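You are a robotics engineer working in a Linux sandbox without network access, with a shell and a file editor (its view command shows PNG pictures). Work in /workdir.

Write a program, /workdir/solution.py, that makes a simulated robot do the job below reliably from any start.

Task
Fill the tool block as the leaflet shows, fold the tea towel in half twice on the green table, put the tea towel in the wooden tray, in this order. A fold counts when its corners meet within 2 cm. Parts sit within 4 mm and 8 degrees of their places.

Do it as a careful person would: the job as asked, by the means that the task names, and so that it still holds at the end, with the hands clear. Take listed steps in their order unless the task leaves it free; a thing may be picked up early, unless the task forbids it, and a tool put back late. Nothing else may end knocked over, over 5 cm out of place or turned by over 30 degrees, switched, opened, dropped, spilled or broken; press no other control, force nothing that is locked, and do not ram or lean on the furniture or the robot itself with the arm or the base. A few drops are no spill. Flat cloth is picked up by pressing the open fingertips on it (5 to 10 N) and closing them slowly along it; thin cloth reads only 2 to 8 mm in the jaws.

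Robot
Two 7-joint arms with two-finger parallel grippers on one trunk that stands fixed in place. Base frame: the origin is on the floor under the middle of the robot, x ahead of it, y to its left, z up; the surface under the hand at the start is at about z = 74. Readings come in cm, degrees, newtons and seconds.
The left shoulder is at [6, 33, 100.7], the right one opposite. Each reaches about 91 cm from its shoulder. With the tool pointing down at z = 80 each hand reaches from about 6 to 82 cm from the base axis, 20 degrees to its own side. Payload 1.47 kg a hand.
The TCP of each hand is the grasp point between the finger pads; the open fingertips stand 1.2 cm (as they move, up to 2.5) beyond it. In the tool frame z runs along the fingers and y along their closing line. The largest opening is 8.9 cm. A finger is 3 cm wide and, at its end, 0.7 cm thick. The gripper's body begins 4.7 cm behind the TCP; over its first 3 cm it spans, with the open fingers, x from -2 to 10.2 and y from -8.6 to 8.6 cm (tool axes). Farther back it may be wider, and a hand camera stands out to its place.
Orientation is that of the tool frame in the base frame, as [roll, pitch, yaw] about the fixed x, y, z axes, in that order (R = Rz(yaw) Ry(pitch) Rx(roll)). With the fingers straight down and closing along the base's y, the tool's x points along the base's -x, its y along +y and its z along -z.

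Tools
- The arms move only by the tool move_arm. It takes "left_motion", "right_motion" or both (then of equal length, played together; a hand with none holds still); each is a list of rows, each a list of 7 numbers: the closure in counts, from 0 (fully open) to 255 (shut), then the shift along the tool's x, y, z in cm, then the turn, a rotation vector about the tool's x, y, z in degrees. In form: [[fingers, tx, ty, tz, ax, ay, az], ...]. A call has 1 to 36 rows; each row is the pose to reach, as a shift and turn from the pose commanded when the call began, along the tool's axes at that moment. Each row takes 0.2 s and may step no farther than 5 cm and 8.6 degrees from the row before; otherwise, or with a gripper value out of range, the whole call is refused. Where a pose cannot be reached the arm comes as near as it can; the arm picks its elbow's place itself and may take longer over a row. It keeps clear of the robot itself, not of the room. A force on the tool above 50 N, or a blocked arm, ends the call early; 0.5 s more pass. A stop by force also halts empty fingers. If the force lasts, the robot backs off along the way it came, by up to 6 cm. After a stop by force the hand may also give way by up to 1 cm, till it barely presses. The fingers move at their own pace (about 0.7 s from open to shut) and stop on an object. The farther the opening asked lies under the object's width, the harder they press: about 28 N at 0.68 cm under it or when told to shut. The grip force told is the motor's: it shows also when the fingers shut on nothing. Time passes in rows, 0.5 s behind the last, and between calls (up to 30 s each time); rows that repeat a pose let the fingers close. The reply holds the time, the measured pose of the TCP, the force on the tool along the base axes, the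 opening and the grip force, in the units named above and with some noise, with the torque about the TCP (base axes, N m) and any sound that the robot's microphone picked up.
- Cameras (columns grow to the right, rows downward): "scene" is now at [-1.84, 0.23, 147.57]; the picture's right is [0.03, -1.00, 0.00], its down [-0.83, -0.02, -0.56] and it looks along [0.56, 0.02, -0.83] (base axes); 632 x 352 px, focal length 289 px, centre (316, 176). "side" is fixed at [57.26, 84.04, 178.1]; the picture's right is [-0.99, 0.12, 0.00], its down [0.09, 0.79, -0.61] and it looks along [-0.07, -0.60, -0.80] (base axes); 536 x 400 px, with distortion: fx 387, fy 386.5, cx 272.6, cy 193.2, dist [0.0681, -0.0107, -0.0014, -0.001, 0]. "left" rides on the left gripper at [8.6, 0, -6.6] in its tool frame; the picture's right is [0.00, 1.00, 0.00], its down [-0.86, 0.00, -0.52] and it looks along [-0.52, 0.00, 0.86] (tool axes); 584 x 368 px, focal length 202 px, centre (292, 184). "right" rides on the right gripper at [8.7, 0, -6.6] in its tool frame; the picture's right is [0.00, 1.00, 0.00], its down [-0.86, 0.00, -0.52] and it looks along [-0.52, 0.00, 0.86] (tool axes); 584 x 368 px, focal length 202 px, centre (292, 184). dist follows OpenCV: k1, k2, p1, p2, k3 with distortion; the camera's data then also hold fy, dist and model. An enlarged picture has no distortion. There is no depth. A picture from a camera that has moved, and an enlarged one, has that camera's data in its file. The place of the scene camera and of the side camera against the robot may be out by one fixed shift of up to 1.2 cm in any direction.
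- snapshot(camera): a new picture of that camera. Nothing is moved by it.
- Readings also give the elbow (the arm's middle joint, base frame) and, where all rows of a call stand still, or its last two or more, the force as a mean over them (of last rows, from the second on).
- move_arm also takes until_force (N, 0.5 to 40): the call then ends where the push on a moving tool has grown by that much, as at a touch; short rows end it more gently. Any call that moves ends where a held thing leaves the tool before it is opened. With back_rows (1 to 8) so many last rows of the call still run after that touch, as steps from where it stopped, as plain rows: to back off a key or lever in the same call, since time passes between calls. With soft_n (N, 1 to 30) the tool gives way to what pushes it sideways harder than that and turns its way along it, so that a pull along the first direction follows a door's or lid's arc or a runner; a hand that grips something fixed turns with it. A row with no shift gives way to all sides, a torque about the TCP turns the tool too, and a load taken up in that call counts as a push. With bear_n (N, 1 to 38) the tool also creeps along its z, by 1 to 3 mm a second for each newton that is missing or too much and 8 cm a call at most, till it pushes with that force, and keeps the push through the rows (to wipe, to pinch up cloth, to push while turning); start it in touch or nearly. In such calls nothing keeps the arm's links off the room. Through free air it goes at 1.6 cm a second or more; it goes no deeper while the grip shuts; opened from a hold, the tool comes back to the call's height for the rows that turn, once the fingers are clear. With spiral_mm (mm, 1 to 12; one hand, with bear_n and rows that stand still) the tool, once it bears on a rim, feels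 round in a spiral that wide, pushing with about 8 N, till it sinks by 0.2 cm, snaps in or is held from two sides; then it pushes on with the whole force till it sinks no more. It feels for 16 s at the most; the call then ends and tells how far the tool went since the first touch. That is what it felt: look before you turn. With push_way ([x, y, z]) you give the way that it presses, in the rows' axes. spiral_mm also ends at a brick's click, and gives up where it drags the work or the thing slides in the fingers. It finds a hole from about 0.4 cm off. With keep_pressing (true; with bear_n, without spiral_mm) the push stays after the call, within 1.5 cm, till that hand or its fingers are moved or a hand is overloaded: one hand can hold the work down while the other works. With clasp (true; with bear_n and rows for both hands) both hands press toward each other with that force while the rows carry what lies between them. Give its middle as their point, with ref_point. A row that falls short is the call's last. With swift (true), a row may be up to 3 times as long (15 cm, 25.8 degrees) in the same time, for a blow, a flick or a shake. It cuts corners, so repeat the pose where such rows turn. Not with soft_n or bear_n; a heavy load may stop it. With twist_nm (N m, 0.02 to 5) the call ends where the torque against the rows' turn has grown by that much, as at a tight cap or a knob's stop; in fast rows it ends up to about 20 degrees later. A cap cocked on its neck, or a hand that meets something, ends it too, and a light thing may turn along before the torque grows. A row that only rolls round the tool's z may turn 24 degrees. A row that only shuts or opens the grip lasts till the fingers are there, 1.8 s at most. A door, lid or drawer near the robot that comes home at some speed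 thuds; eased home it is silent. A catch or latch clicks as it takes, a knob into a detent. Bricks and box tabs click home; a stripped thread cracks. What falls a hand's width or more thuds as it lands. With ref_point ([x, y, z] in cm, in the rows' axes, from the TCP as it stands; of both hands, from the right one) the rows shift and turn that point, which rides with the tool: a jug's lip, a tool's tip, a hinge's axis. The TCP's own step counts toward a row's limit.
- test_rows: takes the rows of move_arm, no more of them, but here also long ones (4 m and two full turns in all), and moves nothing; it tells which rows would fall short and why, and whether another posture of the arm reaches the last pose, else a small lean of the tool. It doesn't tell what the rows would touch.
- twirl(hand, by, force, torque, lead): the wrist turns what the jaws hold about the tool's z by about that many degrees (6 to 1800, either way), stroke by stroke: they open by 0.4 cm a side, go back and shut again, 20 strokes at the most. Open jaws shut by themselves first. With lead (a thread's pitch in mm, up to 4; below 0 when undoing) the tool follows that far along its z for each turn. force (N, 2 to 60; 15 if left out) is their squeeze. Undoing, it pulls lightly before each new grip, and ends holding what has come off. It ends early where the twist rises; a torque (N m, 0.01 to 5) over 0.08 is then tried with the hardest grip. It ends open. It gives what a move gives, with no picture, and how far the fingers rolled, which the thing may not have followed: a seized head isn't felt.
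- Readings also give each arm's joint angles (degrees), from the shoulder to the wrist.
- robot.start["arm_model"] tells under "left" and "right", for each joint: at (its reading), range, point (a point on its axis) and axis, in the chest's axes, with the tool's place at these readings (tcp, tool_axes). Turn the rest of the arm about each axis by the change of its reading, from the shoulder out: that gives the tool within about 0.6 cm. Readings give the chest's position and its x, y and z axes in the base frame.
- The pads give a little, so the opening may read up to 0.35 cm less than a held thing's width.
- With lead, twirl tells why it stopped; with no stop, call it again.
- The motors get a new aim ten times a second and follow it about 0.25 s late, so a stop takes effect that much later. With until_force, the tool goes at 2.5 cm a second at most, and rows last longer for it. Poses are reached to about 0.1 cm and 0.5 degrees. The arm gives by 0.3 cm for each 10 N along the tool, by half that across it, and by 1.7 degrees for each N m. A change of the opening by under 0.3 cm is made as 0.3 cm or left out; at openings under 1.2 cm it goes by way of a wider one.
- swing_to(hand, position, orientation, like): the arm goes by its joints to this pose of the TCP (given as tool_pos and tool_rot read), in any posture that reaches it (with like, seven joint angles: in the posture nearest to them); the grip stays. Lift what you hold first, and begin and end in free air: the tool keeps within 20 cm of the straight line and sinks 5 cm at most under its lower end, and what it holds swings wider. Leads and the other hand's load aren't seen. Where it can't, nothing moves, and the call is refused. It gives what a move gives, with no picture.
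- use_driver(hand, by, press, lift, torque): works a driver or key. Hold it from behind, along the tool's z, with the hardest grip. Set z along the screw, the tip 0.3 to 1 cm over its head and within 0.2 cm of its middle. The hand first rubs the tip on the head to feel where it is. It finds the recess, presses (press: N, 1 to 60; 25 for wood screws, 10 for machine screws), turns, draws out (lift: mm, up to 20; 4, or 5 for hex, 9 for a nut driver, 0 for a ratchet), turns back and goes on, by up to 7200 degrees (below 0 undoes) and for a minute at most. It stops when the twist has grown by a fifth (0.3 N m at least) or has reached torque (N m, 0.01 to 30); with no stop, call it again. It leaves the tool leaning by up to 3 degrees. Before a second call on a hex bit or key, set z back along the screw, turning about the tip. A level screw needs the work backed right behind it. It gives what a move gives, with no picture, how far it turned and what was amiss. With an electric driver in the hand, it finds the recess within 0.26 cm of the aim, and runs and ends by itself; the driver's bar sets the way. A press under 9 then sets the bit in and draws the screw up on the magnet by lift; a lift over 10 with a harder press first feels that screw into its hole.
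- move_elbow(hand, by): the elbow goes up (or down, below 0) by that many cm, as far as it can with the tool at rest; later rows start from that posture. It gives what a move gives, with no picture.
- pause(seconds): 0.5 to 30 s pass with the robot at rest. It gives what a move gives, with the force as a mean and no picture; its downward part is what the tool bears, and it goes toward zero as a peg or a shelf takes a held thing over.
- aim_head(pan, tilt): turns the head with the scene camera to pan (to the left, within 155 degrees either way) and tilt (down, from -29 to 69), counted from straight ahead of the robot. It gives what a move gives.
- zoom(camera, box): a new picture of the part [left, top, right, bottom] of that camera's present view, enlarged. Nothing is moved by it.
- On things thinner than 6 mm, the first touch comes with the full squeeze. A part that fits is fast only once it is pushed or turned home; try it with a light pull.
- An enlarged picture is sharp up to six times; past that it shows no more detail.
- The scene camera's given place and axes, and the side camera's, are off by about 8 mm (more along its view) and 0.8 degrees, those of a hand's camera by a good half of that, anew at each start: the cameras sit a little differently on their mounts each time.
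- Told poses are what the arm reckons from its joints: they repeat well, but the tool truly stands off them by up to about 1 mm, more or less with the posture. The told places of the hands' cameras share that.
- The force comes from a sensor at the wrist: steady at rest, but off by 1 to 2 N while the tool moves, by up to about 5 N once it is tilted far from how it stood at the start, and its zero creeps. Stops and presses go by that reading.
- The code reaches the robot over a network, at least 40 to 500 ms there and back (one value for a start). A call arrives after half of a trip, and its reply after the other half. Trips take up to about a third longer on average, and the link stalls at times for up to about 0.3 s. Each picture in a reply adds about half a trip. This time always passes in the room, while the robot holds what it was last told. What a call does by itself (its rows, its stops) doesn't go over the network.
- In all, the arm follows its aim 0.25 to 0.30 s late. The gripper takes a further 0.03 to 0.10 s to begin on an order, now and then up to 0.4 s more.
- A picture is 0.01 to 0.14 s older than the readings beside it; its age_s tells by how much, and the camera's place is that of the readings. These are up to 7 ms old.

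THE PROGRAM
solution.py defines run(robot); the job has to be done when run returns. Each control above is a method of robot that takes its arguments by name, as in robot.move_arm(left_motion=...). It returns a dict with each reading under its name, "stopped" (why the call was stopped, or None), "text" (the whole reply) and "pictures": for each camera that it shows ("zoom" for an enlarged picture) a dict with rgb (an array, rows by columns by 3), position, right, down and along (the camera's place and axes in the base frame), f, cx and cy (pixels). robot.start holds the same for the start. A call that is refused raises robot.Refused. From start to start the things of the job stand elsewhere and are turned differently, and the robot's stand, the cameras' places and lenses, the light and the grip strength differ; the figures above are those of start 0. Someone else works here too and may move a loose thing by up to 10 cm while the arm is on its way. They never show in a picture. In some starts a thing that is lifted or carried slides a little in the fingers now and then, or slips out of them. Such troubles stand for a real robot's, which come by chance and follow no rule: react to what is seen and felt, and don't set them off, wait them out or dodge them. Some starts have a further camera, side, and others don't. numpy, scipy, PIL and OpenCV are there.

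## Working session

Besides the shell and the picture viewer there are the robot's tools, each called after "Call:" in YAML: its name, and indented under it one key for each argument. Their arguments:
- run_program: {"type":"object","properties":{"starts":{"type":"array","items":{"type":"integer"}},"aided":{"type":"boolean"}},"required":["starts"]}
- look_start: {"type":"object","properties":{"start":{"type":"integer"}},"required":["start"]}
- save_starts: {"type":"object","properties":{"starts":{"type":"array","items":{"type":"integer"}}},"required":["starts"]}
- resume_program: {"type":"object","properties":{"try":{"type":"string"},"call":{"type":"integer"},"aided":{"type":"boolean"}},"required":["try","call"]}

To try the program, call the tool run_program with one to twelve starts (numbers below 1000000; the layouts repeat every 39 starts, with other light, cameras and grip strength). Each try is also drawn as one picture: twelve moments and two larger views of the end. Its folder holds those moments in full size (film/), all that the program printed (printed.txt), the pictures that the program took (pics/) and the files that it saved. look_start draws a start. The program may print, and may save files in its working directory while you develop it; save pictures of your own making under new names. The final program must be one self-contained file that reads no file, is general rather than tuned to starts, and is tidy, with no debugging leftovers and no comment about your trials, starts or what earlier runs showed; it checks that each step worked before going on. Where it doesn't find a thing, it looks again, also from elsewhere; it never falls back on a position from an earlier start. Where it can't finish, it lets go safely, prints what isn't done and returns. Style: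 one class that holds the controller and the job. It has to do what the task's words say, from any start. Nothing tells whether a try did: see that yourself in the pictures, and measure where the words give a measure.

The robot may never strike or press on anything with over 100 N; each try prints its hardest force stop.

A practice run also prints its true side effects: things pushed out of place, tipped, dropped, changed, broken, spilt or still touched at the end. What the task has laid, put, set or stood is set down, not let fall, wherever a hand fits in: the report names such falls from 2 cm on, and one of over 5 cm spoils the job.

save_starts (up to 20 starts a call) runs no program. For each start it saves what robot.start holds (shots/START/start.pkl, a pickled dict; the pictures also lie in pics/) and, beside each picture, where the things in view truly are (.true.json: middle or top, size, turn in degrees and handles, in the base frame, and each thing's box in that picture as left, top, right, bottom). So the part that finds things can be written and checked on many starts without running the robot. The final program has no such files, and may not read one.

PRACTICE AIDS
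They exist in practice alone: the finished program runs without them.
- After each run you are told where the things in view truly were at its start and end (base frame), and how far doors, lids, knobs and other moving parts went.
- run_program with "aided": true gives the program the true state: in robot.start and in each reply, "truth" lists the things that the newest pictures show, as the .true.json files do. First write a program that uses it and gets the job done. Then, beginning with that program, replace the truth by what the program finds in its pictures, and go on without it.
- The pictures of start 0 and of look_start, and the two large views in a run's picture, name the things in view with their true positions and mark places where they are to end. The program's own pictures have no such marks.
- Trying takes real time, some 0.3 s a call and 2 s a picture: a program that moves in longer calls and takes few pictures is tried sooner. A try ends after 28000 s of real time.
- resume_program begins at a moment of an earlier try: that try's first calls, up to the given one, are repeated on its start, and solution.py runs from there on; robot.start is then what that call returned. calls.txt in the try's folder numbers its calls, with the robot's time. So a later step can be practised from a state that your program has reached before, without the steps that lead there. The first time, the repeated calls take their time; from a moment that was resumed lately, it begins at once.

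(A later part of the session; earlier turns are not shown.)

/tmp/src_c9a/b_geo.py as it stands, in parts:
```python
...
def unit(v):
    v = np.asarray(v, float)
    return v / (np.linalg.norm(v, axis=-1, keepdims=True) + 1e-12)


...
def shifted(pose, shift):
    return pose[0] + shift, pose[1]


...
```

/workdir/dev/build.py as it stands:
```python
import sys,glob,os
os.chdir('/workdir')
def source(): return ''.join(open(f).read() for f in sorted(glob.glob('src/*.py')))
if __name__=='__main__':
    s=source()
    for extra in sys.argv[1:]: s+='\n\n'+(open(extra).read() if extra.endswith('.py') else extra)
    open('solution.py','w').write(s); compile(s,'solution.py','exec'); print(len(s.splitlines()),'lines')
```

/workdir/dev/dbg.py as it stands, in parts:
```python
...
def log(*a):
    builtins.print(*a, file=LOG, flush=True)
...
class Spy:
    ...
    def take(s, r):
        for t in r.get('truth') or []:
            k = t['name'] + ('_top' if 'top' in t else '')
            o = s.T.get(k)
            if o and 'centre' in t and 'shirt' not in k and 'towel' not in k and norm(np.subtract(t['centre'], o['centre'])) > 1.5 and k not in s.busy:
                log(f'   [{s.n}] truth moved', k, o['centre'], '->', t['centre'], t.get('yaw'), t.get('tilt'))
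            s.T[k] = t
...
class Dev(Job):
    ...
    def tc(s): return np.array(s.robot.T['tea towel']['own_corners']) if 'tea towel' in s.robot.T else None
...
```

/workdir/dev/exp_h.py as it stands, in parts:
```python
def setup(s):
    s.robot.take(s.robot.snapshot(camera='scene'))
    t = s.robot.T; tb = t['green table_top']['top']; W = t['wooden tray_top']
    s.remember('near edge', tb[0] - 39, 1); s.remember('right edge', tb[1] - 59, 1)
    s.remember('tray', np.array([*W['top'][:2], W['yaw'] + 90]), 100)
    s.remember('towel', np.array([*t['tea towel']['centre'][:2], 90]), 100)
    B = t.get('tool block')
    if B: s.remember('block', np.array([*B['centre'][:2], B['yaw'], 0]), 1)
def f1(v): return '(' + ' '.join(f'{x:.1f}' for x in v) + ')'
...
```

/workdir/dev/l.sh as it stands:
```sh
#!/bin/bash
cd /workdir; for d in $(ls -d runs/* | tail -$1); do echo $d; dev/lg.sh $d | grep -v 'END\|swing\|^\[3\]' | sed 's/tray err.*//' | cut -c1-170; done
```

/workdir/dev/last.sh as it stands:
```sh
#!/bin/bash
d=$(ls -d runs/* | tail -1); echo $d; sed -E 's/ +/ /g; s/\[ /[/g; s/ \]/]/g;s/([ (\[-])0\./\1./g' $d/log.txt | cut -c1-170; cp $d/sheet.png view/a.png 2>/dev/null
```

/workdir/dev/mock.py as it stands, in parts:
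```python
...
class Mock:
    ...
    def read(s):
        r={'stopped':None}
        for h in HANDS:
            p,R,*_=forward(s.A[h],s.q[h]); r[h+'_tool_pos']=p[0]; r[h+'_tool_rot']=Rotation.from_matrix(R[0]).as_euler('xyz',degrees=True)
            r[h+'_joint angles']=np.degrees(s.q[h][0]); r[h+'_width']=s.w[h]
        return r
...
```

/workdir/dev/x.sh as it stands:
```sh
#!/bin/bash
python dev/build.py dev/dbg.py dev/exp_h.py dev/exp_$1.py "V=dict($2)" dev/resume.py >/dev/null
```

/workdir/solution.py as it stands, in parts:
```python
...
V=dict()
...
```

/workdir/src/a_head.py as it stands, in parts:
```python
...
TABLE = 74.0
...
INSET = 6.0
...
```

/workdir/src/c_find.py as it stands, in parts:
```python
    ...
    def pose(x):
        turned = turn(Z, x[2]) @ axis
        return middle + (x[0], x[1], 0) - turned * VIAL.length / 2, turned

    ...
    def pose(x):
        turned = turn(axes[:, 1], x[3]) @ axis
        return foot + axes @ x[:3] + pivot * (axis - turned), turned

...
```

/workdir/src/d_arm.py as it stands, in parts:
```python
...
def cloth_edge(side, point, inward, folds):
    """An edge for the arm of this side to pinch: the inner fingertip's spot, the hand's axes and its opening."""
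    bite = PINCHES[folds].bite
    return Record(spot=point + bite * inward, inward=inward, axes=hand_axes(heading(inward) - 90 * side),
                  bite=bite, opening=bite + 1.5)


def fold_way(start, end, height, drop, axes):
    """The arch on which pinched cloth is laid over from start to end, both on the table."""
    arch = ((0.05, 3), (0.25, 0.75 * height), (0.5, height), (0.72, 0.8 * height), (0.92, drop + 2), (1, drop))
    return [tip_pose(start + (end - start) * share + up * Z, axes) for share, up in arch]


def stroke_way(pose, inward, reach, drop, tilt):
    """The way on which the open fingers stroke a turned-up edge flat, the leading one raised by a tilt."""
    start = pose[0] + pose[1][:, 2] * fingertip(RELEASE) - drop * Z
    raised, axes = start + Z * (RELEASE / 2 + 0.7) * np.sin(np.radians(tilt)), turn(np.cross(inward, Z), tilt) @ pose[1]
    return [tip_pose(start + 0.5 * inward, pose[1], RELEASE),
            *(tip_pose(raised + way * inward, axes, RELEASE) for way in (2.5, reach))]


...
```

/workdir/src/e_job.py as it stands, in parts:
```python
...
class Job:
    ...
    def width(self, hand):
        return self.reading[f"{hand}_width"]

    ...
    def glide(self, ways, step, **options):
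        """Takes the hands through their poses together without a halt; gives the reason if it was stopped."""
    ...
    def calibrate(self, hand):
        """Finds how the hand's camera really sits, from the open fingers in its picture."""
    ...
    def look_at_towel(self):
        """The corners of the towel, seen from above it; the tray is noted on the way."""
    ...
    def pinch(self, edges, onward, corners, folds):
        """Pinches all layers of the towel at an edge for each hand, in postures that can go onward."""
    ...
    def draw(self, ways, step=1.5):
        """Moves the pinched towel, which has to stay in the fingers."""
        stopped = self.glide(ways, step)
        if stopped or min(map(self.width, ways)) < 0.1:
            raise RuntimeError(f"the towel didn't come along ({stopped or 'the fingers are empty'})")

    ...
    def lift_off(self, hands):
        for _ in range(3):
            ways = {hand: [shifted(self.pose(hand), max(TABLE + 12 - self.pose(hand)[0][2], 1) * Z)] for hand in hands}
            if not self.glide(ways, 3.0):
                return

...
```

View /workdir/view/a.png

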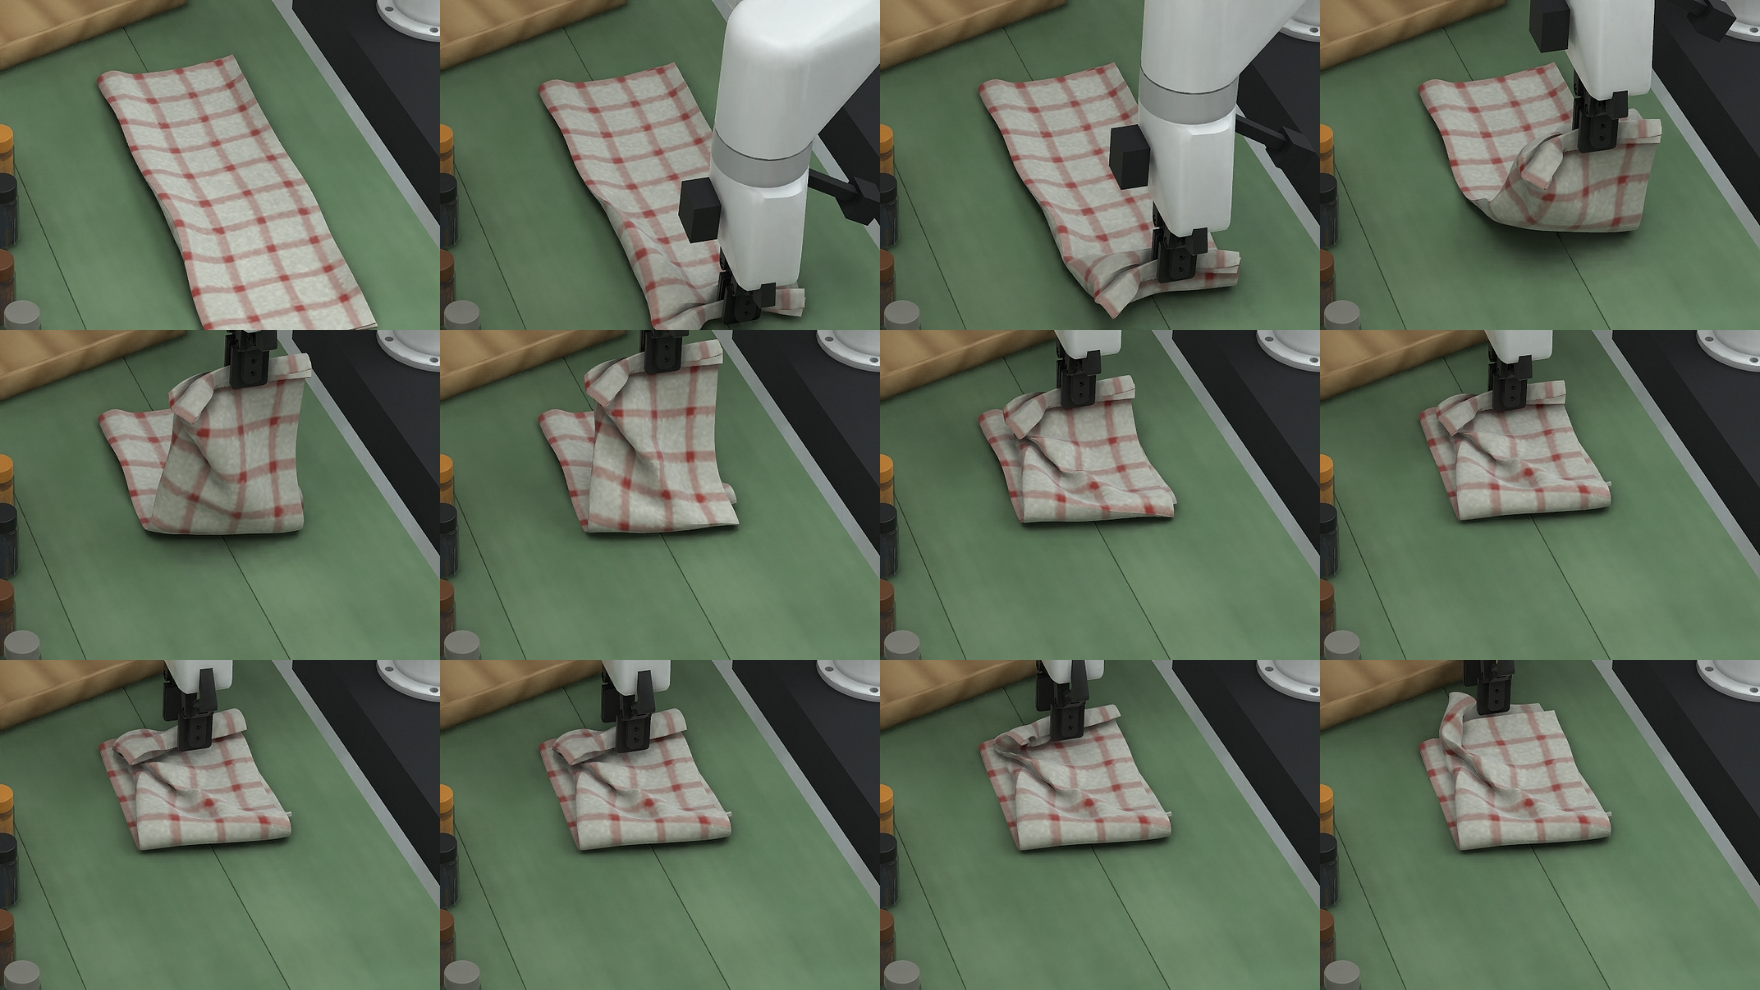

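```bash
cd /workdir; for s in 15601 15604 15621 15649 15650 15669 15675; do echo $s $(grep -E "folds 1" runs/049_start$s/log.txt | head -1 | cut -c1-20) $(ls runs/049_start$s/pics | grep -c side); done
```

```text
15601 [23 p5 t56] towel fo 2
15604 [23 p5 t60] towel fo 2
15621 [25 p5 t62] towel fo 2
15649 [25 p5 t56] towel fo 2
15650 [27 p5 t70] towel fo 2
15669 [25 p5 t62] towel fo 2
15675 [23 p5 t54] towel fo 2
```

Call:
resume_program:
  try: "049_start15675"
  call: 22
  aided: true

```text
start 15675: the program ran to its end; ended at 105 s after 40 calls; force stops 0; side effects: none; picture: runs/051_start15675/film.png
truly, at the start (base frame, cm): tool block middle [59.3, 41.0, 76.0], turned -93.0 degrees; little spade middle [40.5, 35.2, 74.7], turned 179.0 degrees; little rake middle [30.0, 37.5, 74.7], turned 175.0 degrees; little tamper middle [44.8, 39.0, 74.7], turned -180.0 degrees; little brush middle [35.8, 35.1, 74.7], turned 177.0 degrees; little dibber middle [50.0, 42.7, 74.7], turned -175.0 degrees; gravel vial middle [73.9, -8.9, 77.0], turned 11.0 degrees; sand vial middle [62.5, 14.4, 77.0], turned -50.0 degrees; charcoal vial middle [70.4, 5.9, 77.0], turned 170.0 degrees; chalk vial middle [70.3, -1.1, 77.0], turned 3.0 degrees; bark vial middle [69.8, 18.6, 77.0], turned 55.0 degrees; tea towel middle [44.9, 4.0, 74.1], its own corners [[29.9, -16.4, 74.1], [58.1, -16.7, 74.1], [59.2, 23.5, 74.1], [31.1, 23.9, 74.1]], 100% lying open; green table top [66.5, 5.0, 74.0], turned 90.0 degrees; wooden tray top [49.5, -38.4, 74.5], turned 74.0 degrees
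truly, at the end (base frame, cm): tool block middle [59.3, 41.0, 76.0], turned -93.0 degrees; little spade middle [40.5, 35.2, 74.7], turned 179.0 degrees; little rake middle [30.0, 37.5, 74.7], turned 175.0 degrees; little tamper middle [44.8, 39.0, 74.7], turned -180.0 degrees; little brush middle [35.8, 35.1, 74.7], turned 177.0 degrees; little dibber middle [50.0, 42.7, 74.7], turned -175.0 degrees; gravel vial middle [73.9, -8.9, 77.0], turned 11.0 degrees; sand vial middle [62.5, 14.4, 77.0], turned -50.0 degrees; charcoal vial middle [70.4, 5.9, 77.0], turned 170.0 degrees; chalk vial middle [70.3, -1.1, 77.0], turned 3.0 degrees; bark vial middle [69.8, 18.6, 77.0], turned 55.0 degrees; tea towel middle [37.9, -7.0, 74.4], its own corners [[30.8, -16.1, 74.1], [30.9, -15.6, 74.3], [30.5, -17.0, 74.4], [30.6, -15.8, 75.3]], 28% lying open; green table top [66.5, 5.0, 74.0], turned 90.0 degrees; wooden tray top [49.5, -38.4, 74.5], turned 74.0 degrees
```

```bash
cd /workdir; bash dev/last.sh
```

```text
runs/051_start15675
[6 p3 t61] towel folds 1 sides [14.1 40.9 14.3 40.1] err [-.2 .1 -.1 -.1] miss [.2 .5 .7] [-.3 -.2 .6]
0 w .0 (34.6 3.8 101.0) (30.8 -16.5 .1) (31.0 -16.0 .8) (32.9 23.5 .7) (33.2 23.7 .1)
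[13 p6 t74] pinch [.48] [.74]
p w .74 (39.0 20.4 76.6) (30.8 -16.1 .1) (31.0 -15.6 .8) (33.2 21.8 2.0) (33.6 22.0 1.1)
w0 w .7 (38.6 17.8 78.9) (30.8 -16.1 .1) (31.0 -15.6 .8) (32.8 19.5 4.2) (33.3 19.8 3.6)
w1 w .7 (38.5 11.6 87.8) (30.8 -16.1 .1) (31.0 -15.6 .8) (32.3 12.7 12.6) (32.9 13.2 12.1)
w2 w .7 (38.0 3.4 91.4) (30.8 -16.1 .1) (31.0 -15.6 .8) (31.8 4.6 16.2) (32.4 5.1 15.7)
w3 w .7 (37.5 -3.7 88.3) (30.8 -16.1 .1) (31.0 -15.6 .8) (31.4 -2.3 13.3) (32.1 -1.9 12.9)
w4 w .7 (37.2 -10.2 80.4) (30.8 -16.1 .1) (30.9 -15.6 .6) (31.3 -8.8 5.5) (31.8 -8.4 5.0)
w5 w .7 (37.0 -13.0 78.5) (30.8 -16.1 .1) (30.9 -15.6 .3) (31.1 -11.4 3.7) (31.6 -11.1 3.1)
open w 4.13 (37.0 -12.9 78.5) (30.8 -16.1 .1) (30.9 -15.6 .3) (30.6 -16.2 1.9) (30.8 -15.2 2.1)
s0 w 4.17 (37.0 -13.4 78.0) (30.8 -16.1 .1) (30.9 -15.6 .3) (30.6 -16.8 1.3) (30.7 -15.5 1.9)
s1 w 4.13 (36.9 -15.4 78.0) (30.8 -16.1 .1) (30.9 -15.6 .3) (30.5 -17.0 .4) (30.6 -15.7 1.6)
s2 w 4.13 (36.6 -19.9 78.0) (30.8 -16.1 .1) (30.9 -15.6 .3) (30.5 -17.0 .4) (30.6 -15.8 1.3)
[38 p18 t105] towel folds 2 sides [14.2 21. 14.6 20.3] miss [.1 .5 .2] [-.3 -.9 .3] [-.2 .3 1.2] MAX 1.50 tray err [. . .] off [19.8 -27.]
[38 p18 t105] END real 198 cpu 3
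```

View /workdir/view/a.png

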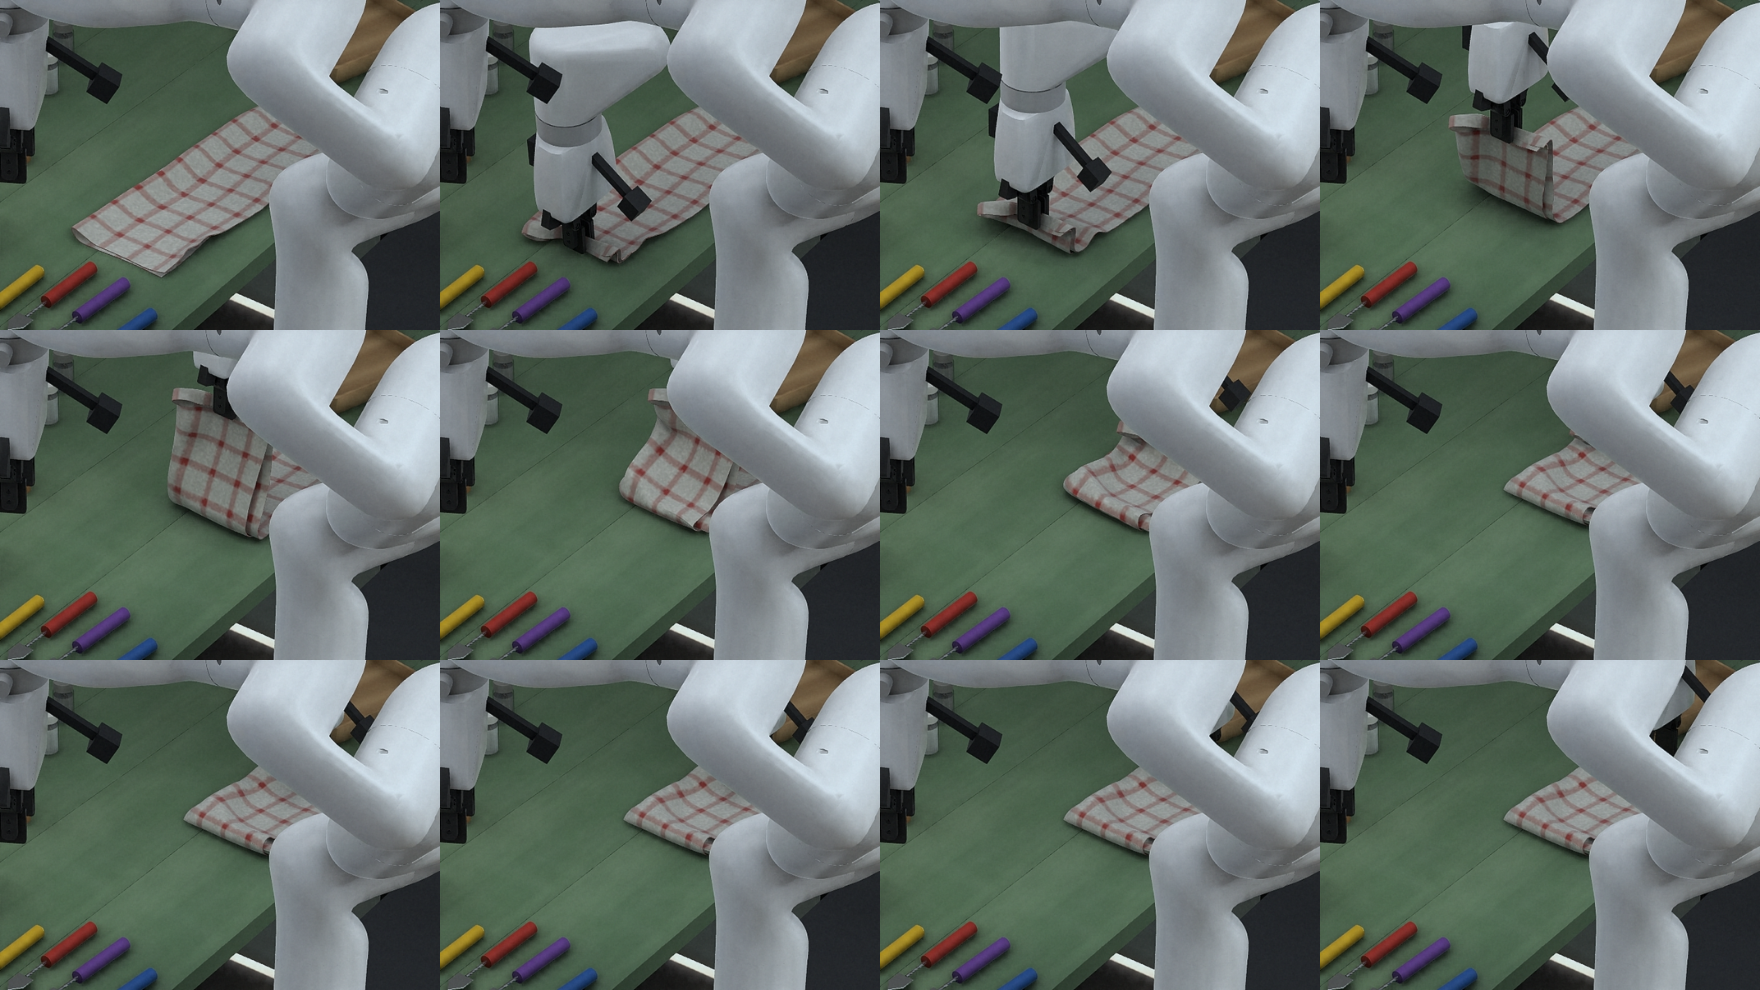

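```bash
cd /workdir; f=$(ls -d runs/045_* | head -1)/solution.py; sed -n '/    def pinch(self, edges/,/    def draw(/p' $f | head -50; grep -n "^PINCH\|^BITE" $f; sed -n '/^def pinch_pose/,/^def cloth_edge/p' $f
```

```text
    def pinch(self, edges, onward, corners, folds):
        """Pinches all layers of the towel at an edge for each hand, in postures that can go onward."""
        steps, press = dict.fromkeys(edges, PINCH.step[folds]), PINCH.press[folds]
        for hand, edge in edges.items():
            down = pinch_pose(edge, PINCH.opening, steps[hand])
            self.opening[hand] = PINCH.opening
            self.travel(hand, shifted(down, 8 * Z), [down, *onward[hand]])
        self.check_towel(corners, folds)
        rest, sunk = {hand: self.wrench(hand) for hand in edges}, {}
        for tries_left in (3, 2, 1, 0):
            down = {hand: pinch_pose(edge, PINCH.opening, steps[hand]) for hand, edge in edges.items()}
            self.glide({hand: [shifted(pose, 0.5 * Z)] for hand, pose in down.items()}, 2.0)
            self.send({hand: [self.pose(hand)] * 7 for hand in edges}, bear_n=press)
            sunk = {hand: self.pose(hand)[0] - pose[0] for hand, pose in down.items()}
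            faults = {hand: self.load_share(hand, edge, rest[hand]) - 0.5 for hand, edge in edges.items()}
            if not tries_left or not folds or max(map(abs, faults.values())) < 0.4:
                break
            steps = {hand: steps[hand] + 0.13 * faults[hand] for hand in edges}
        if max(abs(shift[2]) for shift in sunk.values()) > 0.7:
            raise RuntimeError("the fingertips don't rest on the towel")
        openings = np.r_[np.linspace(PINCH.opening, 0, 15)[1:], 0, 0]
        self.opening.update(dict.fromkeys(edges, openings))
        if self.send({hand: [shifted(pinch_pose(edge, opening, steps[hand]), sunk[hand]) for opening in openings]
                      for hand, edge in edges.items()}, bear_n=press):
            self.send({hand: [self.pose(hand)] * 3 for hand in edges})
        if min(map(self.width, edges)) < 0.1:
            raise RuntimeError("the fingers took no cloth")

    def draw(self, ways, step=1.5):
53:PINCH = Record(bite=4.0, opening=5.5, inset=6.0, slack=1.0, release=4.2, press=(7, 7, 20), step=(0.0, 0.21, 0.33))
def pinch_pose(edge, opening, step):
    """The hand's pose at an edge of the cloth, with its inner fingertip so much higher than the outer."""
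    gap = max(opening, 1.2)
    tilt = np.clip(np.arcsin(step / (gap + 0.7)), 0, 0.26)
    tip = edge.spot - edge.inward * gap / 2 + Z * (gap / 2 + 0.7) * np.sin(tilt)
    return tip_pose(tip, turn(np.cross(edge.inward, Z), np.degrees(tilt)) @ edge.axes, gap)


def cloth_edge(side, point, inward):
```

```bash
cd /workdir; for r in 031 032 033 034 036 037 038 039 040 041 042 043 044 045 046 047 048 049; do for d in runs/${r}_*; do [ -f $d/log.txt ] && grep -h "towel folds 2" $d/log.txt | head -1 | sed -E "s/.*miss/${d#runs\/} /; s/tray err.*//; s/ +/ /g"; done; done | cut -c1-110
```

```text
031_start7800 [0.2 0.3 0.2] [-0.3 0. 0.3] [0.2 0.8 1.2] MAX 1.46 
031_start7801 [0.3 0.2 0.2] [-0.4 -0.2 0.3] [0.2 0.5 1.2] MAX 1.32 
031_start7804 [0.2 0.3 0.2] [-0.9 -0.4 0.3] [-0.6 0.7 1.3] MAX 1.59 
031_start7810 [0.2 0.3 0.2] [-0.4 -0.8 0.3] [0. 0. 1.1] MAX 1.26 
031_start7830 [0. 0.4 0.2] [-0.1 -0.5 0.3] [0.2 0.7 1.5] MAX 1.72 
031_start7831 [0.3 0.4 0.2] [ 0. -0.4 0.3] [0.4 0.9 1.7] MAX 1.96 
036_start7831 [0.3 0.4 0.2] [ 0. -0.4 0.3] [0.4 0.9 1.7] MAX 1.96 
037_start7831 [0.3 0.4 0.2] [ 0. -0.4 0.3] [0.4 0.9 1.7] MAX 1.96 
038_start7831 [0.3 0.4 0.2] [ 0. -0.4 0.3] [0.4 0.9 1.7] MAX 1.96 
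039_start7801 [0.3 0.2 0.2] [-0.4 -0.2 0.3] [0.2 0.5 1.2] MAX 1.32 
040_start12090 [0.1 0.4 0.2] [-0.8 -0.9 0.3] [-0.5 -0.1 0.9] MAX 1.58 
040_start12094 [0.3 0.2 0.2] [-1. -0.6 0.2] [ 0.1 -1.2 1.2] MAX 1.73 
040_start12100 [0.1 0.3 0.2] [-0.4 -0.9 0.3] [0.1 0.2 1.3] MAX 1.57 
040_start12101 [-0.1 0.5 0.1] [-0.3 -0.6 0.3] [-0.2 0.4 1.2] MAX 1.35 
040_start12120 [0.1 0.3 0.2] [-0.4 -0.4 0.3] [0.1 0.6 1.3] MAX 1.50 
040_start12121 [0.1 0.4 0.2] [ 0.1 -0.6 0.3] [0.3 0.7 1.5] MAX 1.78 
041_start7831 [0.3 0.4 0.2] [ 0. -0.4 0.3] [0.4 0.9 1.7] MAX 1.96 
042_start7801 [0.3 0.2 0.2] [-0.4 -0.2 0.3] [0.2 0.5 1.2] MAX 1.32 
043_start7801 [0.3 0.2 0.2] [-0.4 -0.2 0.3] [0.2 0.5 1.2] MAX 1.32 
044_start7801 [ 0.2 -0.2 0.2] [-0.4 0.4 0.3] [0.6 0.1 1.1] MAX 1.32 
045_start15600 [0. 0.4 0.2] [-0.4 -1. 0.3] [ 0.3 -0.9 1.3] MAX 1.73 
045_start15601 [0.1 0.3 0.2] [-0.5 -0.8 0.3] [0. 0.1 1.2] MAX 1.37 
045_start15604 [0. 0.4 0.2] [-0.4 -0.7 0.3] [0. 0.3 1.3] MAX 1.47 
045_start15610 [0.1 0.3 0.2] [ 0. -0.3 0.3] [ 0.5 -0.5 1.3] MAX 1.48 
045_start15611 [0.2 0.4 0.2] [-0.2 -0.8 0.1] [ 0.1 -0.1 1.2] MAX 1.34 
045_start15619 [0.2 0.3 0.2] [-1.1 -0.3 0.2] [ 0.1 -1.1 1.2] MAX 1.75 
045_start15621 [0.3 0.3 0.2] [-0.6 -0.2 0.3] [ 0.6 -0.9 1.3] MAX 1.71 
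045_start15631 [0.4 0.2 0.2] [-0.3 -0.4 0.3] [0.2 0.4 1.3] MAX 1.37 
047_start15640 [0.1 0.4 0.2] [-0.8 0. 0.3] [-0.5 0.9 1.2] MAX 1.58 
047_start15649 [0.5 0.2 0.2] [-1. 0. 0.] [-0.7 0.7 1.2] MAX 1.64 
047_start15660 [0.2 0.3 0.2] [-1.2 -0.1 0.1] [ 0.1 -0.7 1.1] MAX 1.75 
047_start15669 [-0.1 0.6 0.2] [-0.9 -0.2 0.4] [-0.6 0.9 1.3] MAX 1.69 
047_start15675 [0.3 0.2 0.2] [-0.8 -0.2 0.3] [-0.3 0.6 1.2] MAX 1.37 
048_start7801 [ 0.2 -0.2 0.2] [-0.4 0.4 0.3] [0.6 0.1 1.1] MAX 1.32 
049_start15601 [0.2 0.5 0.2] [-0.5 -0.5 0.3] [-0.4 0.5 1.3] MAX 1.45 
049_start15604 [0. 0.5 0.2] [-0.2 -0.7 0.3] [-0.2 0.2 1.2] MAX 1.27 
049_start15621 [0.3 0.4 0.2] [-0.1 -0.1 0.3] [0.2 0.7 1.2] MAX 1.40 
049_start15649 [0.1 0.5 0.2] [-0.5 -0.4 0.3] [-0.5 0.5 1.3] MAX 1.48 
049_start15650 [0.2 0.6 0.2] [ 0.6 -1.9 0. ] [ 0. -1.1 0.9] MAX 2.54 
049_start15658 [0.2 0.6 0.2] [-0.2 -4.2 0. ] [-0.4 -0.9 1.2] MAX 4.82 
049_start15669 [0.1 0.5 0.2] [-0.2 -0.5 0.4] [-0.1 0.4 1.4] MAX 1.46 
049_start15675 [0.1 0.4 0.2] [-0.3 -0.8 0.4] [-0.1 0.2 1.2] MAX 1.30 
```

```bash
cd /workdir; cat > dev/exp_f.py <<'E'
def MAIN(s):
    setup(s); s.calibrate('right')
    c = s.look_at_towel()
    tags = []
    def shot(tag):
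        r = s.robot.snapshot(camera='right'); s.robot.take(r)
        cv2.imwrite(f'z_{tag}.png', cv2.resize(r['pictures']['right']['rgb'][90:300, 152:432, ::-1], (440, 330))); tags.append(tag)
        t = s.tc(); log(tag, f"w {s.width('right')}", f1(s.pose('right')[0]), *[f1(q - TABLE * Z) for q in t])
    near_right, far_right, far_left, near_left = c
    inward = unit(near_right - near_left); away = np.cross(Z, inward)
    edge = cloth_edge(-1, near_left + INSET * away, inward, 1)
    end = near_right + (INSET + 0.2) * away - (edge.bite - 0.1) * inward
    way = fold_way(edge.spot - 0.5 * inward, end, 15, 2.0, edge.axes)
    stroked = stroke_way(way[-1], inward, 7, 0.5, 0)[-1]
    send = s.send
    def spy(paths, **o):
        if 'bear_n' in o and len(paths['right']) > 10:
            ops = s.opening['right']; s.opening['right'] = 5.5; shot('pressed')
            for a, b in V.get('cuts', [(0, 99)]):
                s.opening['right'] = ops[a:b]; r = send({'right': paths['right'][a:b]}, **o); shot(f'c{a}')
            return r
        return send(paths, **o)
    s.send = spy
    s.pinch({"right": edge}, {"right": [*way, stroked, shifted(stroked, 8 * Z)]}, c, 1)
    s.draw({'right': way}); shot('w')
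    for o in (1.5, 2.8, 4.2): s.opening['right'] = o; s.send({'right': [s.pose('right')] * 2}); shot(f'o{o}')
    p = s.pose('right')
    for d in (0.5, 1.5, 2.5, 3.5, 5, 7): s.glide({'right': [shifted(p, d * inward - .5 * Z)]}, .7); shot(f's{d}')
    s.lift_off(['right']); s.look_at_towel()
    ims = [cv2.imread(f'z_{k}.png') for k in tags]; ims += [ims[0] * 0] * (-len(ims) % 4)
    cv2.imwrite('sheet.png', np.vstack([np.hstack(ims[i:i + 4]) for i in range(0, len(ims), 4)]))
E
sh dev/x.sh f ""
```

```text
(no output)
```

Call:
resume_program:
  try: "049_start15658"
  call: 22
  aided: true

```text
start 15658: the program ran to its end; ended at 100 s after 39 calls; force stops 0; side effects: none; picture: runs/052_start15658/film.png
truly, at the start (base frame, cm): tool block middle [56.0, 37.7, 76.0], turned 77.0 degrees; little spade middle [35.4, 29.0, 74.7], turned 179.0 degrees; little rake middle [26.1, 29.4, 74.7], turned 173.0 degrees; little tamper middle [39.7, 33.1, 74.7], turned 177.0 degrees; little brush middle [31.4, 27.9, 74.7], turned 177.0 degrees; little dibber middle [44.8, 30.7, 74.7], turned 171.0 degrees; gravel vial middle [59.6, 6.3, 77.0], turned -90.0 degrees; sand vial middle [55.7, -17.0, 77.0], turned 14.0 degrees; charcoal vial middle [57.1, -10.1, 77.0], turned 66.0 degrees; chalk vial middle [69.0, -0.8, 77.0], turned -44.0 degrees; bark vial middle [59.9, -0.4, 77.0], turned -65.0 degrees; tea towel middle [37.8, -9.8, 74.1], its own corners [[23.0, -30.3, 74.1], [51.2, -30.4, 74.1], [51.9, 9.8, 74.1], [23.8, 10.0, 74.1]], 100% lying open; green table top [61.5, -5.0, 74.0], turned 90.0 degrees; wooden tray top [45.0, -46.7, 74.5], turned 107.0 degrees; wooden tray middle [45.0, -46.7, 75.4], turned -73.0 degrees
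truly, at the end (base frame, cm): tool block middle [56.0, 37.7, 76.0], turned 77.0 degrees; little spade middle [35.4, 29.0, 74.7], turned 179.0 degrees; little rake middle [26.1, 29.4, 74.7], turned 173.0 degrees; little tamper middle [39.7, 33.1, 74.7], turned 177.0 degrees; little brush middle [31.4, 27.9, 74.7], turned 177.0 degrees; little dibber middle [44.8, 30.7, 74.7], turned 171.0 degrees; gravel vial middle [59.6, 6.3, 77.0], turned -90.0 degrees; sand vial middle [55.7, -17.0, 77.0], turned 14.0 degrees; charcoal vial middle [57.1, -10.1, 77.0], turned 66.0 degrees; chalk vial middle [69.0, -0.8, 77.0], turned -44.0 degrees; bark vial middle [59.9, -0.4, 77.0], turned -65.0 degrees; tea towel middle [35.9, -21.3, 74.6], its own corners [[29.1, -29.5, 74.1], [29.2, -28.8, 74.2], [29.2, -33.3, 74.8], [29.4, -28.7, 76.9]], 28% lying open; green table top [61.5, -5.0, 74.0], turned 90.0 degrees; wooden tray top [45.0, -46.7, 74.5], turned 107.0 degrees; folded yellow t-shirt middle [46.5, 71.8, 77.1], turned -89.0 degrees; folded yellow t-shirt middle [46.8, 72.2, 75.0], turned -91.0 degrees
```

```bash
cd /workdir; bash dev/last.sh
```

```text
runs/052_start15658
[6 p3 t59] towel folds 1 sides [14. 40.3 14. 39.8] err [-.3 .5 -.2 .] miss [.2 .6 .7] [.1 -.2 .2]
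pressed w 5.52 (36.3 8.2 76.3) (28.9 -30.7 .1) (29.1 -30.1 .8) (30.6 9.4 .3) (30.5 9.6 .1)
c0 w .72 (36.2 6.5 76.6) (29.2 -29.5 .1) (29.4 -28.8 .8) (31.2 8.4 1.3) (31.5 8.6 .7)
[13 p6 t71] pinch [.18] [.72]
w w .68 (34.9 -26.8 78.3) (29.1 -29.5 .1) (29.2 -28.8 .3) (29.4 -25.3 2.9) (29.7 -24.8 2.2)
o1.5 w 1.48 (34.9 -26.8 78.2) (29.1 -29.5 .1) (29.2 -28.8 .2) (29.6 -25.1 2.8) (29.6 -24.8 2.5)
o2.8 w 2.8 (34.9 -26.8 78.2) (29.1 -29.5 .1) (29.2 -28.8 .3) (29.6 -24.2 .9) (29.3 -24.2 .8)
o4.2 w 4.2 (34.9 -26.8 78.2) (29.1 -29.5 .1) (29.2 -28.8 .3) (29.6 -24.1 .9) (29.3 -24.2 .8)
s0.5 w 4.2 (34.9 -27.3 77.8) (29.1 -29.5 .1) (29.2 -28.8 .3) (29.6 -24.1 .9) (29.3 -24.2 .8)
s1.5 w 4.2 (34.8 -28.2 77.7) (29.1 -29.5 .1) (29.2 -28.8 .2) (29.8 -24.5 1.1) (29.6 -24.5 .9)
s2.5 w 4.2 (34.8 -29.3 77.8) (29.1 -29.5 .1) (29.2 -28.8 .2) (29.6 -25.9 1.6) (29.4 -25.9 1.5)
s3.5 w 4.2 (34.7 -30.3 77.7) (29.1 -29.5 .1) (29.2 -28.8 .2) (29.4 -27.5 2.0) (29.2 -27.4 1.9)
s5 w 4.2 (34.7 -31.8 77.7) (29.1 -29.5 .1) (29.2 -28.8 .2) (29.4 -29.2 2.3) (29.4 -28.7 2.9)
s7 w 4.2 (34.6 -33.8 77.7) (29.1 -29.5 .1) (29.2 -28.8 .2) (29.1 -33.4 .7) (29.4 -28.6 2.9)
[37 p17 t100] towel folds 2 sides [12.1 20.8 14.4 23.1] miss [.1 .7 .1] [.1 -3.8 .7] [.3 .8 2.8] MAX 5.06 tray err [. . .] off [1.3 -27.]
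[37 p17 t100] END real 187 cpu 3
```

View /workdir/view/a.png

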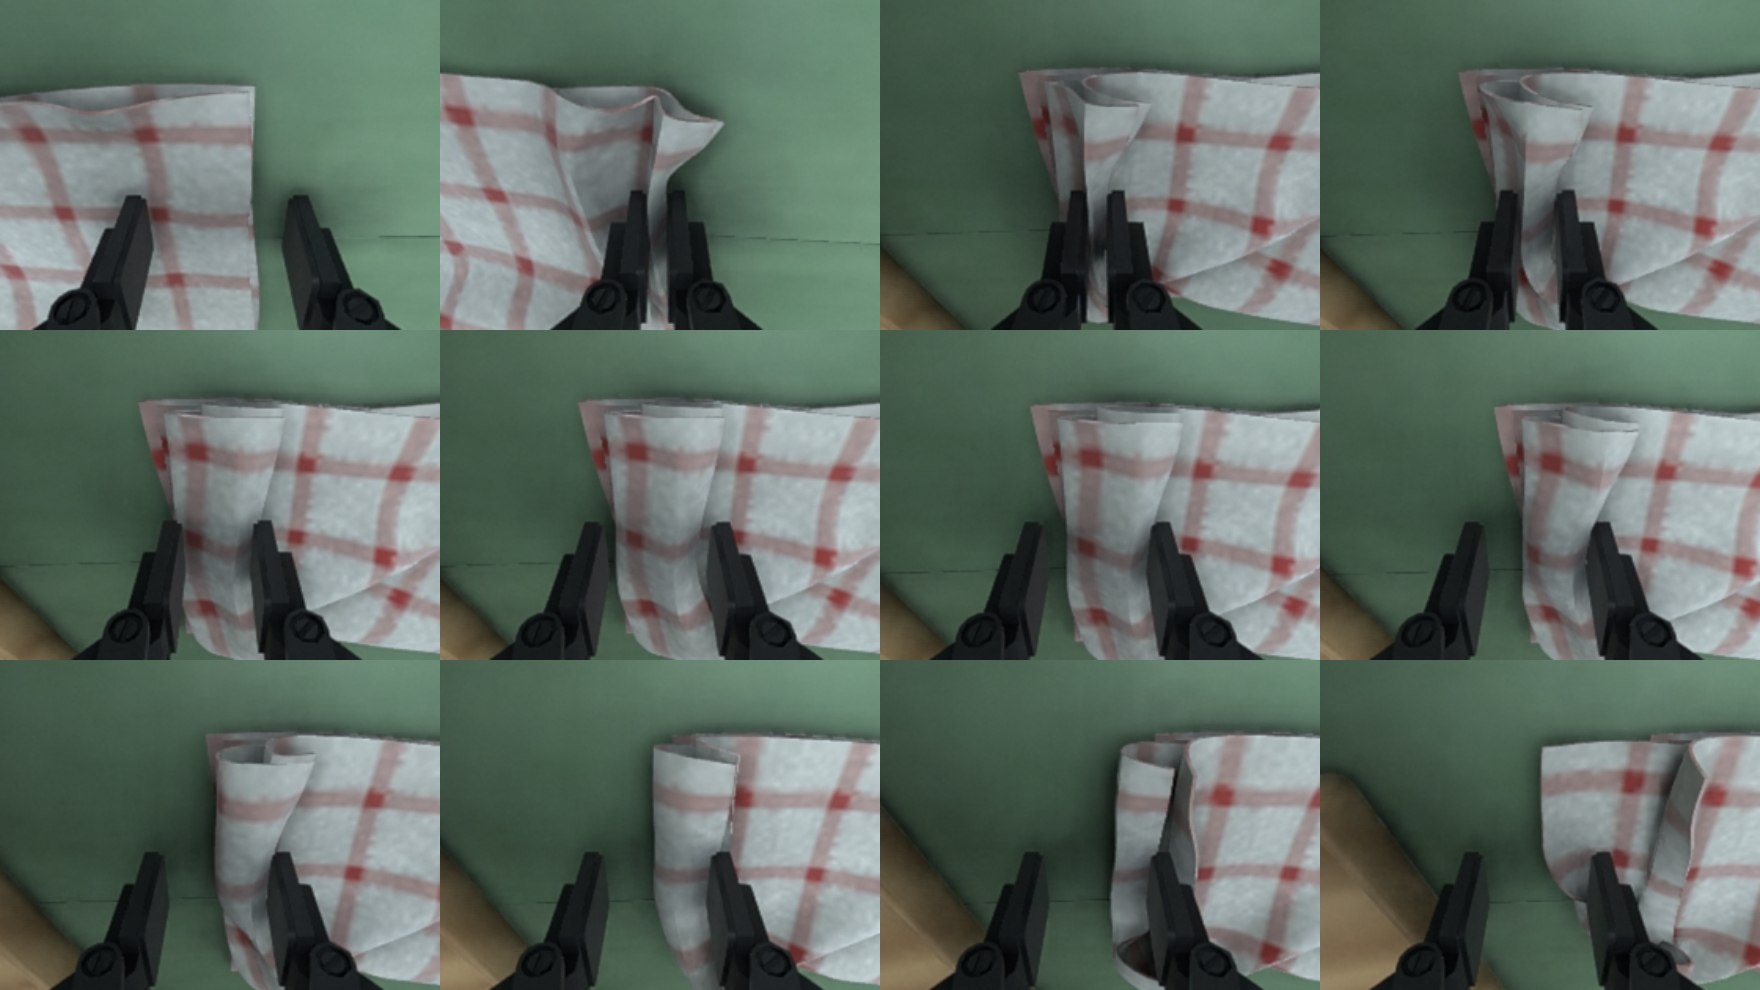

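```bash
cd /workdir; python - <<'E'
s=open('dev/exp_f.py').read()
s=s.replace("    s.draw({'right': way}); shot('w')\n","    if V.get('stop'): return done()\n    s.draw({'right': way}); shot('w')\n")
s=s.replace("""    ims = [cv2.imread(f'z_{k}.png') for k in tags]; ims += [ims[0] * 0] * (-len(ims) % 4)
    cv2.imwrite('sheet.png', np.vstack([np.hstack(ims[i:i + 4]) for i in range(0, len(ims), 4)]))
""","    done()\n")
s=s.replace("    send = s.send\n","""    def done():
        ims = [cv2.imread(f'z_{k}.png') for k in tags]; ims += [ims[0] * 0] * (-len(ims) % 4)
        cv2.imwrite('sheet.png', cv2.resize(np.vstack([np.hstack(ims[i:i + 4]) for i in range(0, len(ims), 4)]), None, fx=.75, fy=.75, interpolation=cv2.INTER_AREA))
    send = s.send
""")
open('dev/exp_f.py','w').write(s)
E
sh dev/x.sh f "stop=1,cuts=[(0,3),(3,5),(5,7),(7,9),(9,11),(11,13),(13,99)]"
```

```text
(no output)
```

Call:
resume_program:
  try: "049_start15658"
  call: 22
  aided: true

```text
start 15658: the program ran to its end; ended at 81 s after 27 calls; force stops 0; side effects: tea towel is still touched; picture: runs/053_start15658/film.png
truly, at the start (base frame, cm): tool block middle [56.0, 37.7, 76.0], turned 77.0 degrees; little spade middle [35.4, 29.0, 74.7], turned 179.0 degrees; little rake middle [26.1, 29.4, 74.7], turned 173.0 degrees; little tamper middle [39.7, 33.1, 74.7], turned 177.0 degrees; little brush middle [31.4, 27.9, 74.7], turned 177.0 degrees; little dibber middle [44.8, 30.7, 74.7], turned 171.0 degrees; gravel vial middle [59.6, 6.3, 77.0], turned -90.0 degrees; sand vial middle [55.7, -17.0, 77.0], turned 14.0 degrees; charcoal vial middle [57.1, -10.1, 77.0], turned 66.0 degrees; chalk vial middle [69.0, -0.8, 77.0], turned -44.0 degrees; bark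 vial middle [59.9, -0.4, 77.0], turned -65.0 degrees; tea towel middle [37.8, -9.8, 74.1], its own corners [[23.0, -30.3, 74.1], [51.2, -30.4, 74.1], [51.9, 9.8, 74.1], [23.8, 10.0, 74.1]], 100% lying open; green table top [61.5, -5.0, 74.0], turned 90.0 degrees; wooden tray top [45.0, -46.7, 74.5], turned 107.0 degrees; wooden tray middle [45.0, -46.7, 75.4], turned -73.0 degrees
truly, at the end (base frame, cm): tool block middle [56.0, 37.7, 76.0], turned 77.0 degrees; little spade middle [35.4, 29.0, 74.7], turned 179.0 degrees; little rake middle [26.1, 29.4, 74.7], turned 173.0 degrees; little tamper middle [39.7, 33.1, 74.7], turned 177.0 degrees; little brush middle [31.4, 27.9, 74.7], turned 177.0 degrees; little dibber middle [44.8, 30.7, 74.7], turned 171.0 degrees; gravel vial middle [59.6, 6.3, 77.0], turned -90.0 degrees; sand vial middle [55.7, -17.0, 77.0], turned 14.0 degrees; charcoal vial middle [57.1, -10.1, 77.0], turned 66.0 degrees; chalk vial middle [69.0, -0.8, 77.0], turned -44.0 degrees; bark vial middle [59.9, -0.4, 77.0], turned -65.0 degrees; tea towel middle [36.4, -9.7, 74.4], its own corners [[29.0, -29.9, 74.1], [29.3, -29.2, 74.8], [31.2, 8.0, 75.2], [31.6, 8.3, 74.6]], 48% lying open; green table top [61.5, -5.0, 74.0], turned 90.0 degrees; wooden tray top [45.0, -46.7, 74.5], turned 107.0 degrees; folded yellow t-shirt middle [46.5, 71.8, 77.1], turned -89.0 degrees; folded yellow t-shirt middle [46.8, 72.2, 75.0], turned -91.0 degrees
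```

```bash
cd /workdir; bash dev/last.sh
```

```text
runs/053_start15658
[6 p3 t59] towel folds 1 sides [14. 40.3 14. 39.8] err [-.2 .5 -.2 -.] miss [.2 .6 .7] [.1 -.2 .2]
pressed w 5.56 (36.3 8.2 76.3) (28.9 -30.7 .1) (29.1 -30.1 .8) (30.7 9.4 .3) (30.5 9.6 .1)
c0 w 4.12 (36.4 7.8 76.5) (28.8 -30.3 .1) (29.1 -29.7 .8) (30.8 9.8 .4) (30.7 10.0 .1)
c3 w 3.28 (36.3 7.3 76.6) (28.8 -30.3 .1) (29.1 -29.7 .8) (31.0 9.6 1.2) (30.9 9.6 .5)
c5 w 2.44 (36.3 6.9 76.6) (28.8 -30.2 .1) (29.1 -29.6 .8) (31.1 9.1 1.4) (31.0 9.2 .7)
c7 w 1.6 (36.2 6.4 76.6) (28.8 -30.2 .1) (29.1 -29.6 .8) (31.0 8.3 1.4) (31.2 8.6 1.0)
c9 w 1.08 (36.2 6.2 76.6) (28.8 -30.2 .1) (29.1 -29.6 .8) (31.1 8.1 1.5) (31.5 8.4 1.0)
c11 w .72 (36.2 6.1 76.6) (29.0 -29.9 .1) (29.3 -29.2 .8) (31.1 8.0 1.2) (31.6 8.3 .6)
c13 w .72 (36.2 6.1 76.6) (29.0 -29.9 .1) (29.3 -29.2 .8) (31.2 8.0 1.2) (31.6 8.3 .6)
[25 p12 t81] pinch [.22] [.72]
[25 p12 t81] END real 112 cpu 2
```

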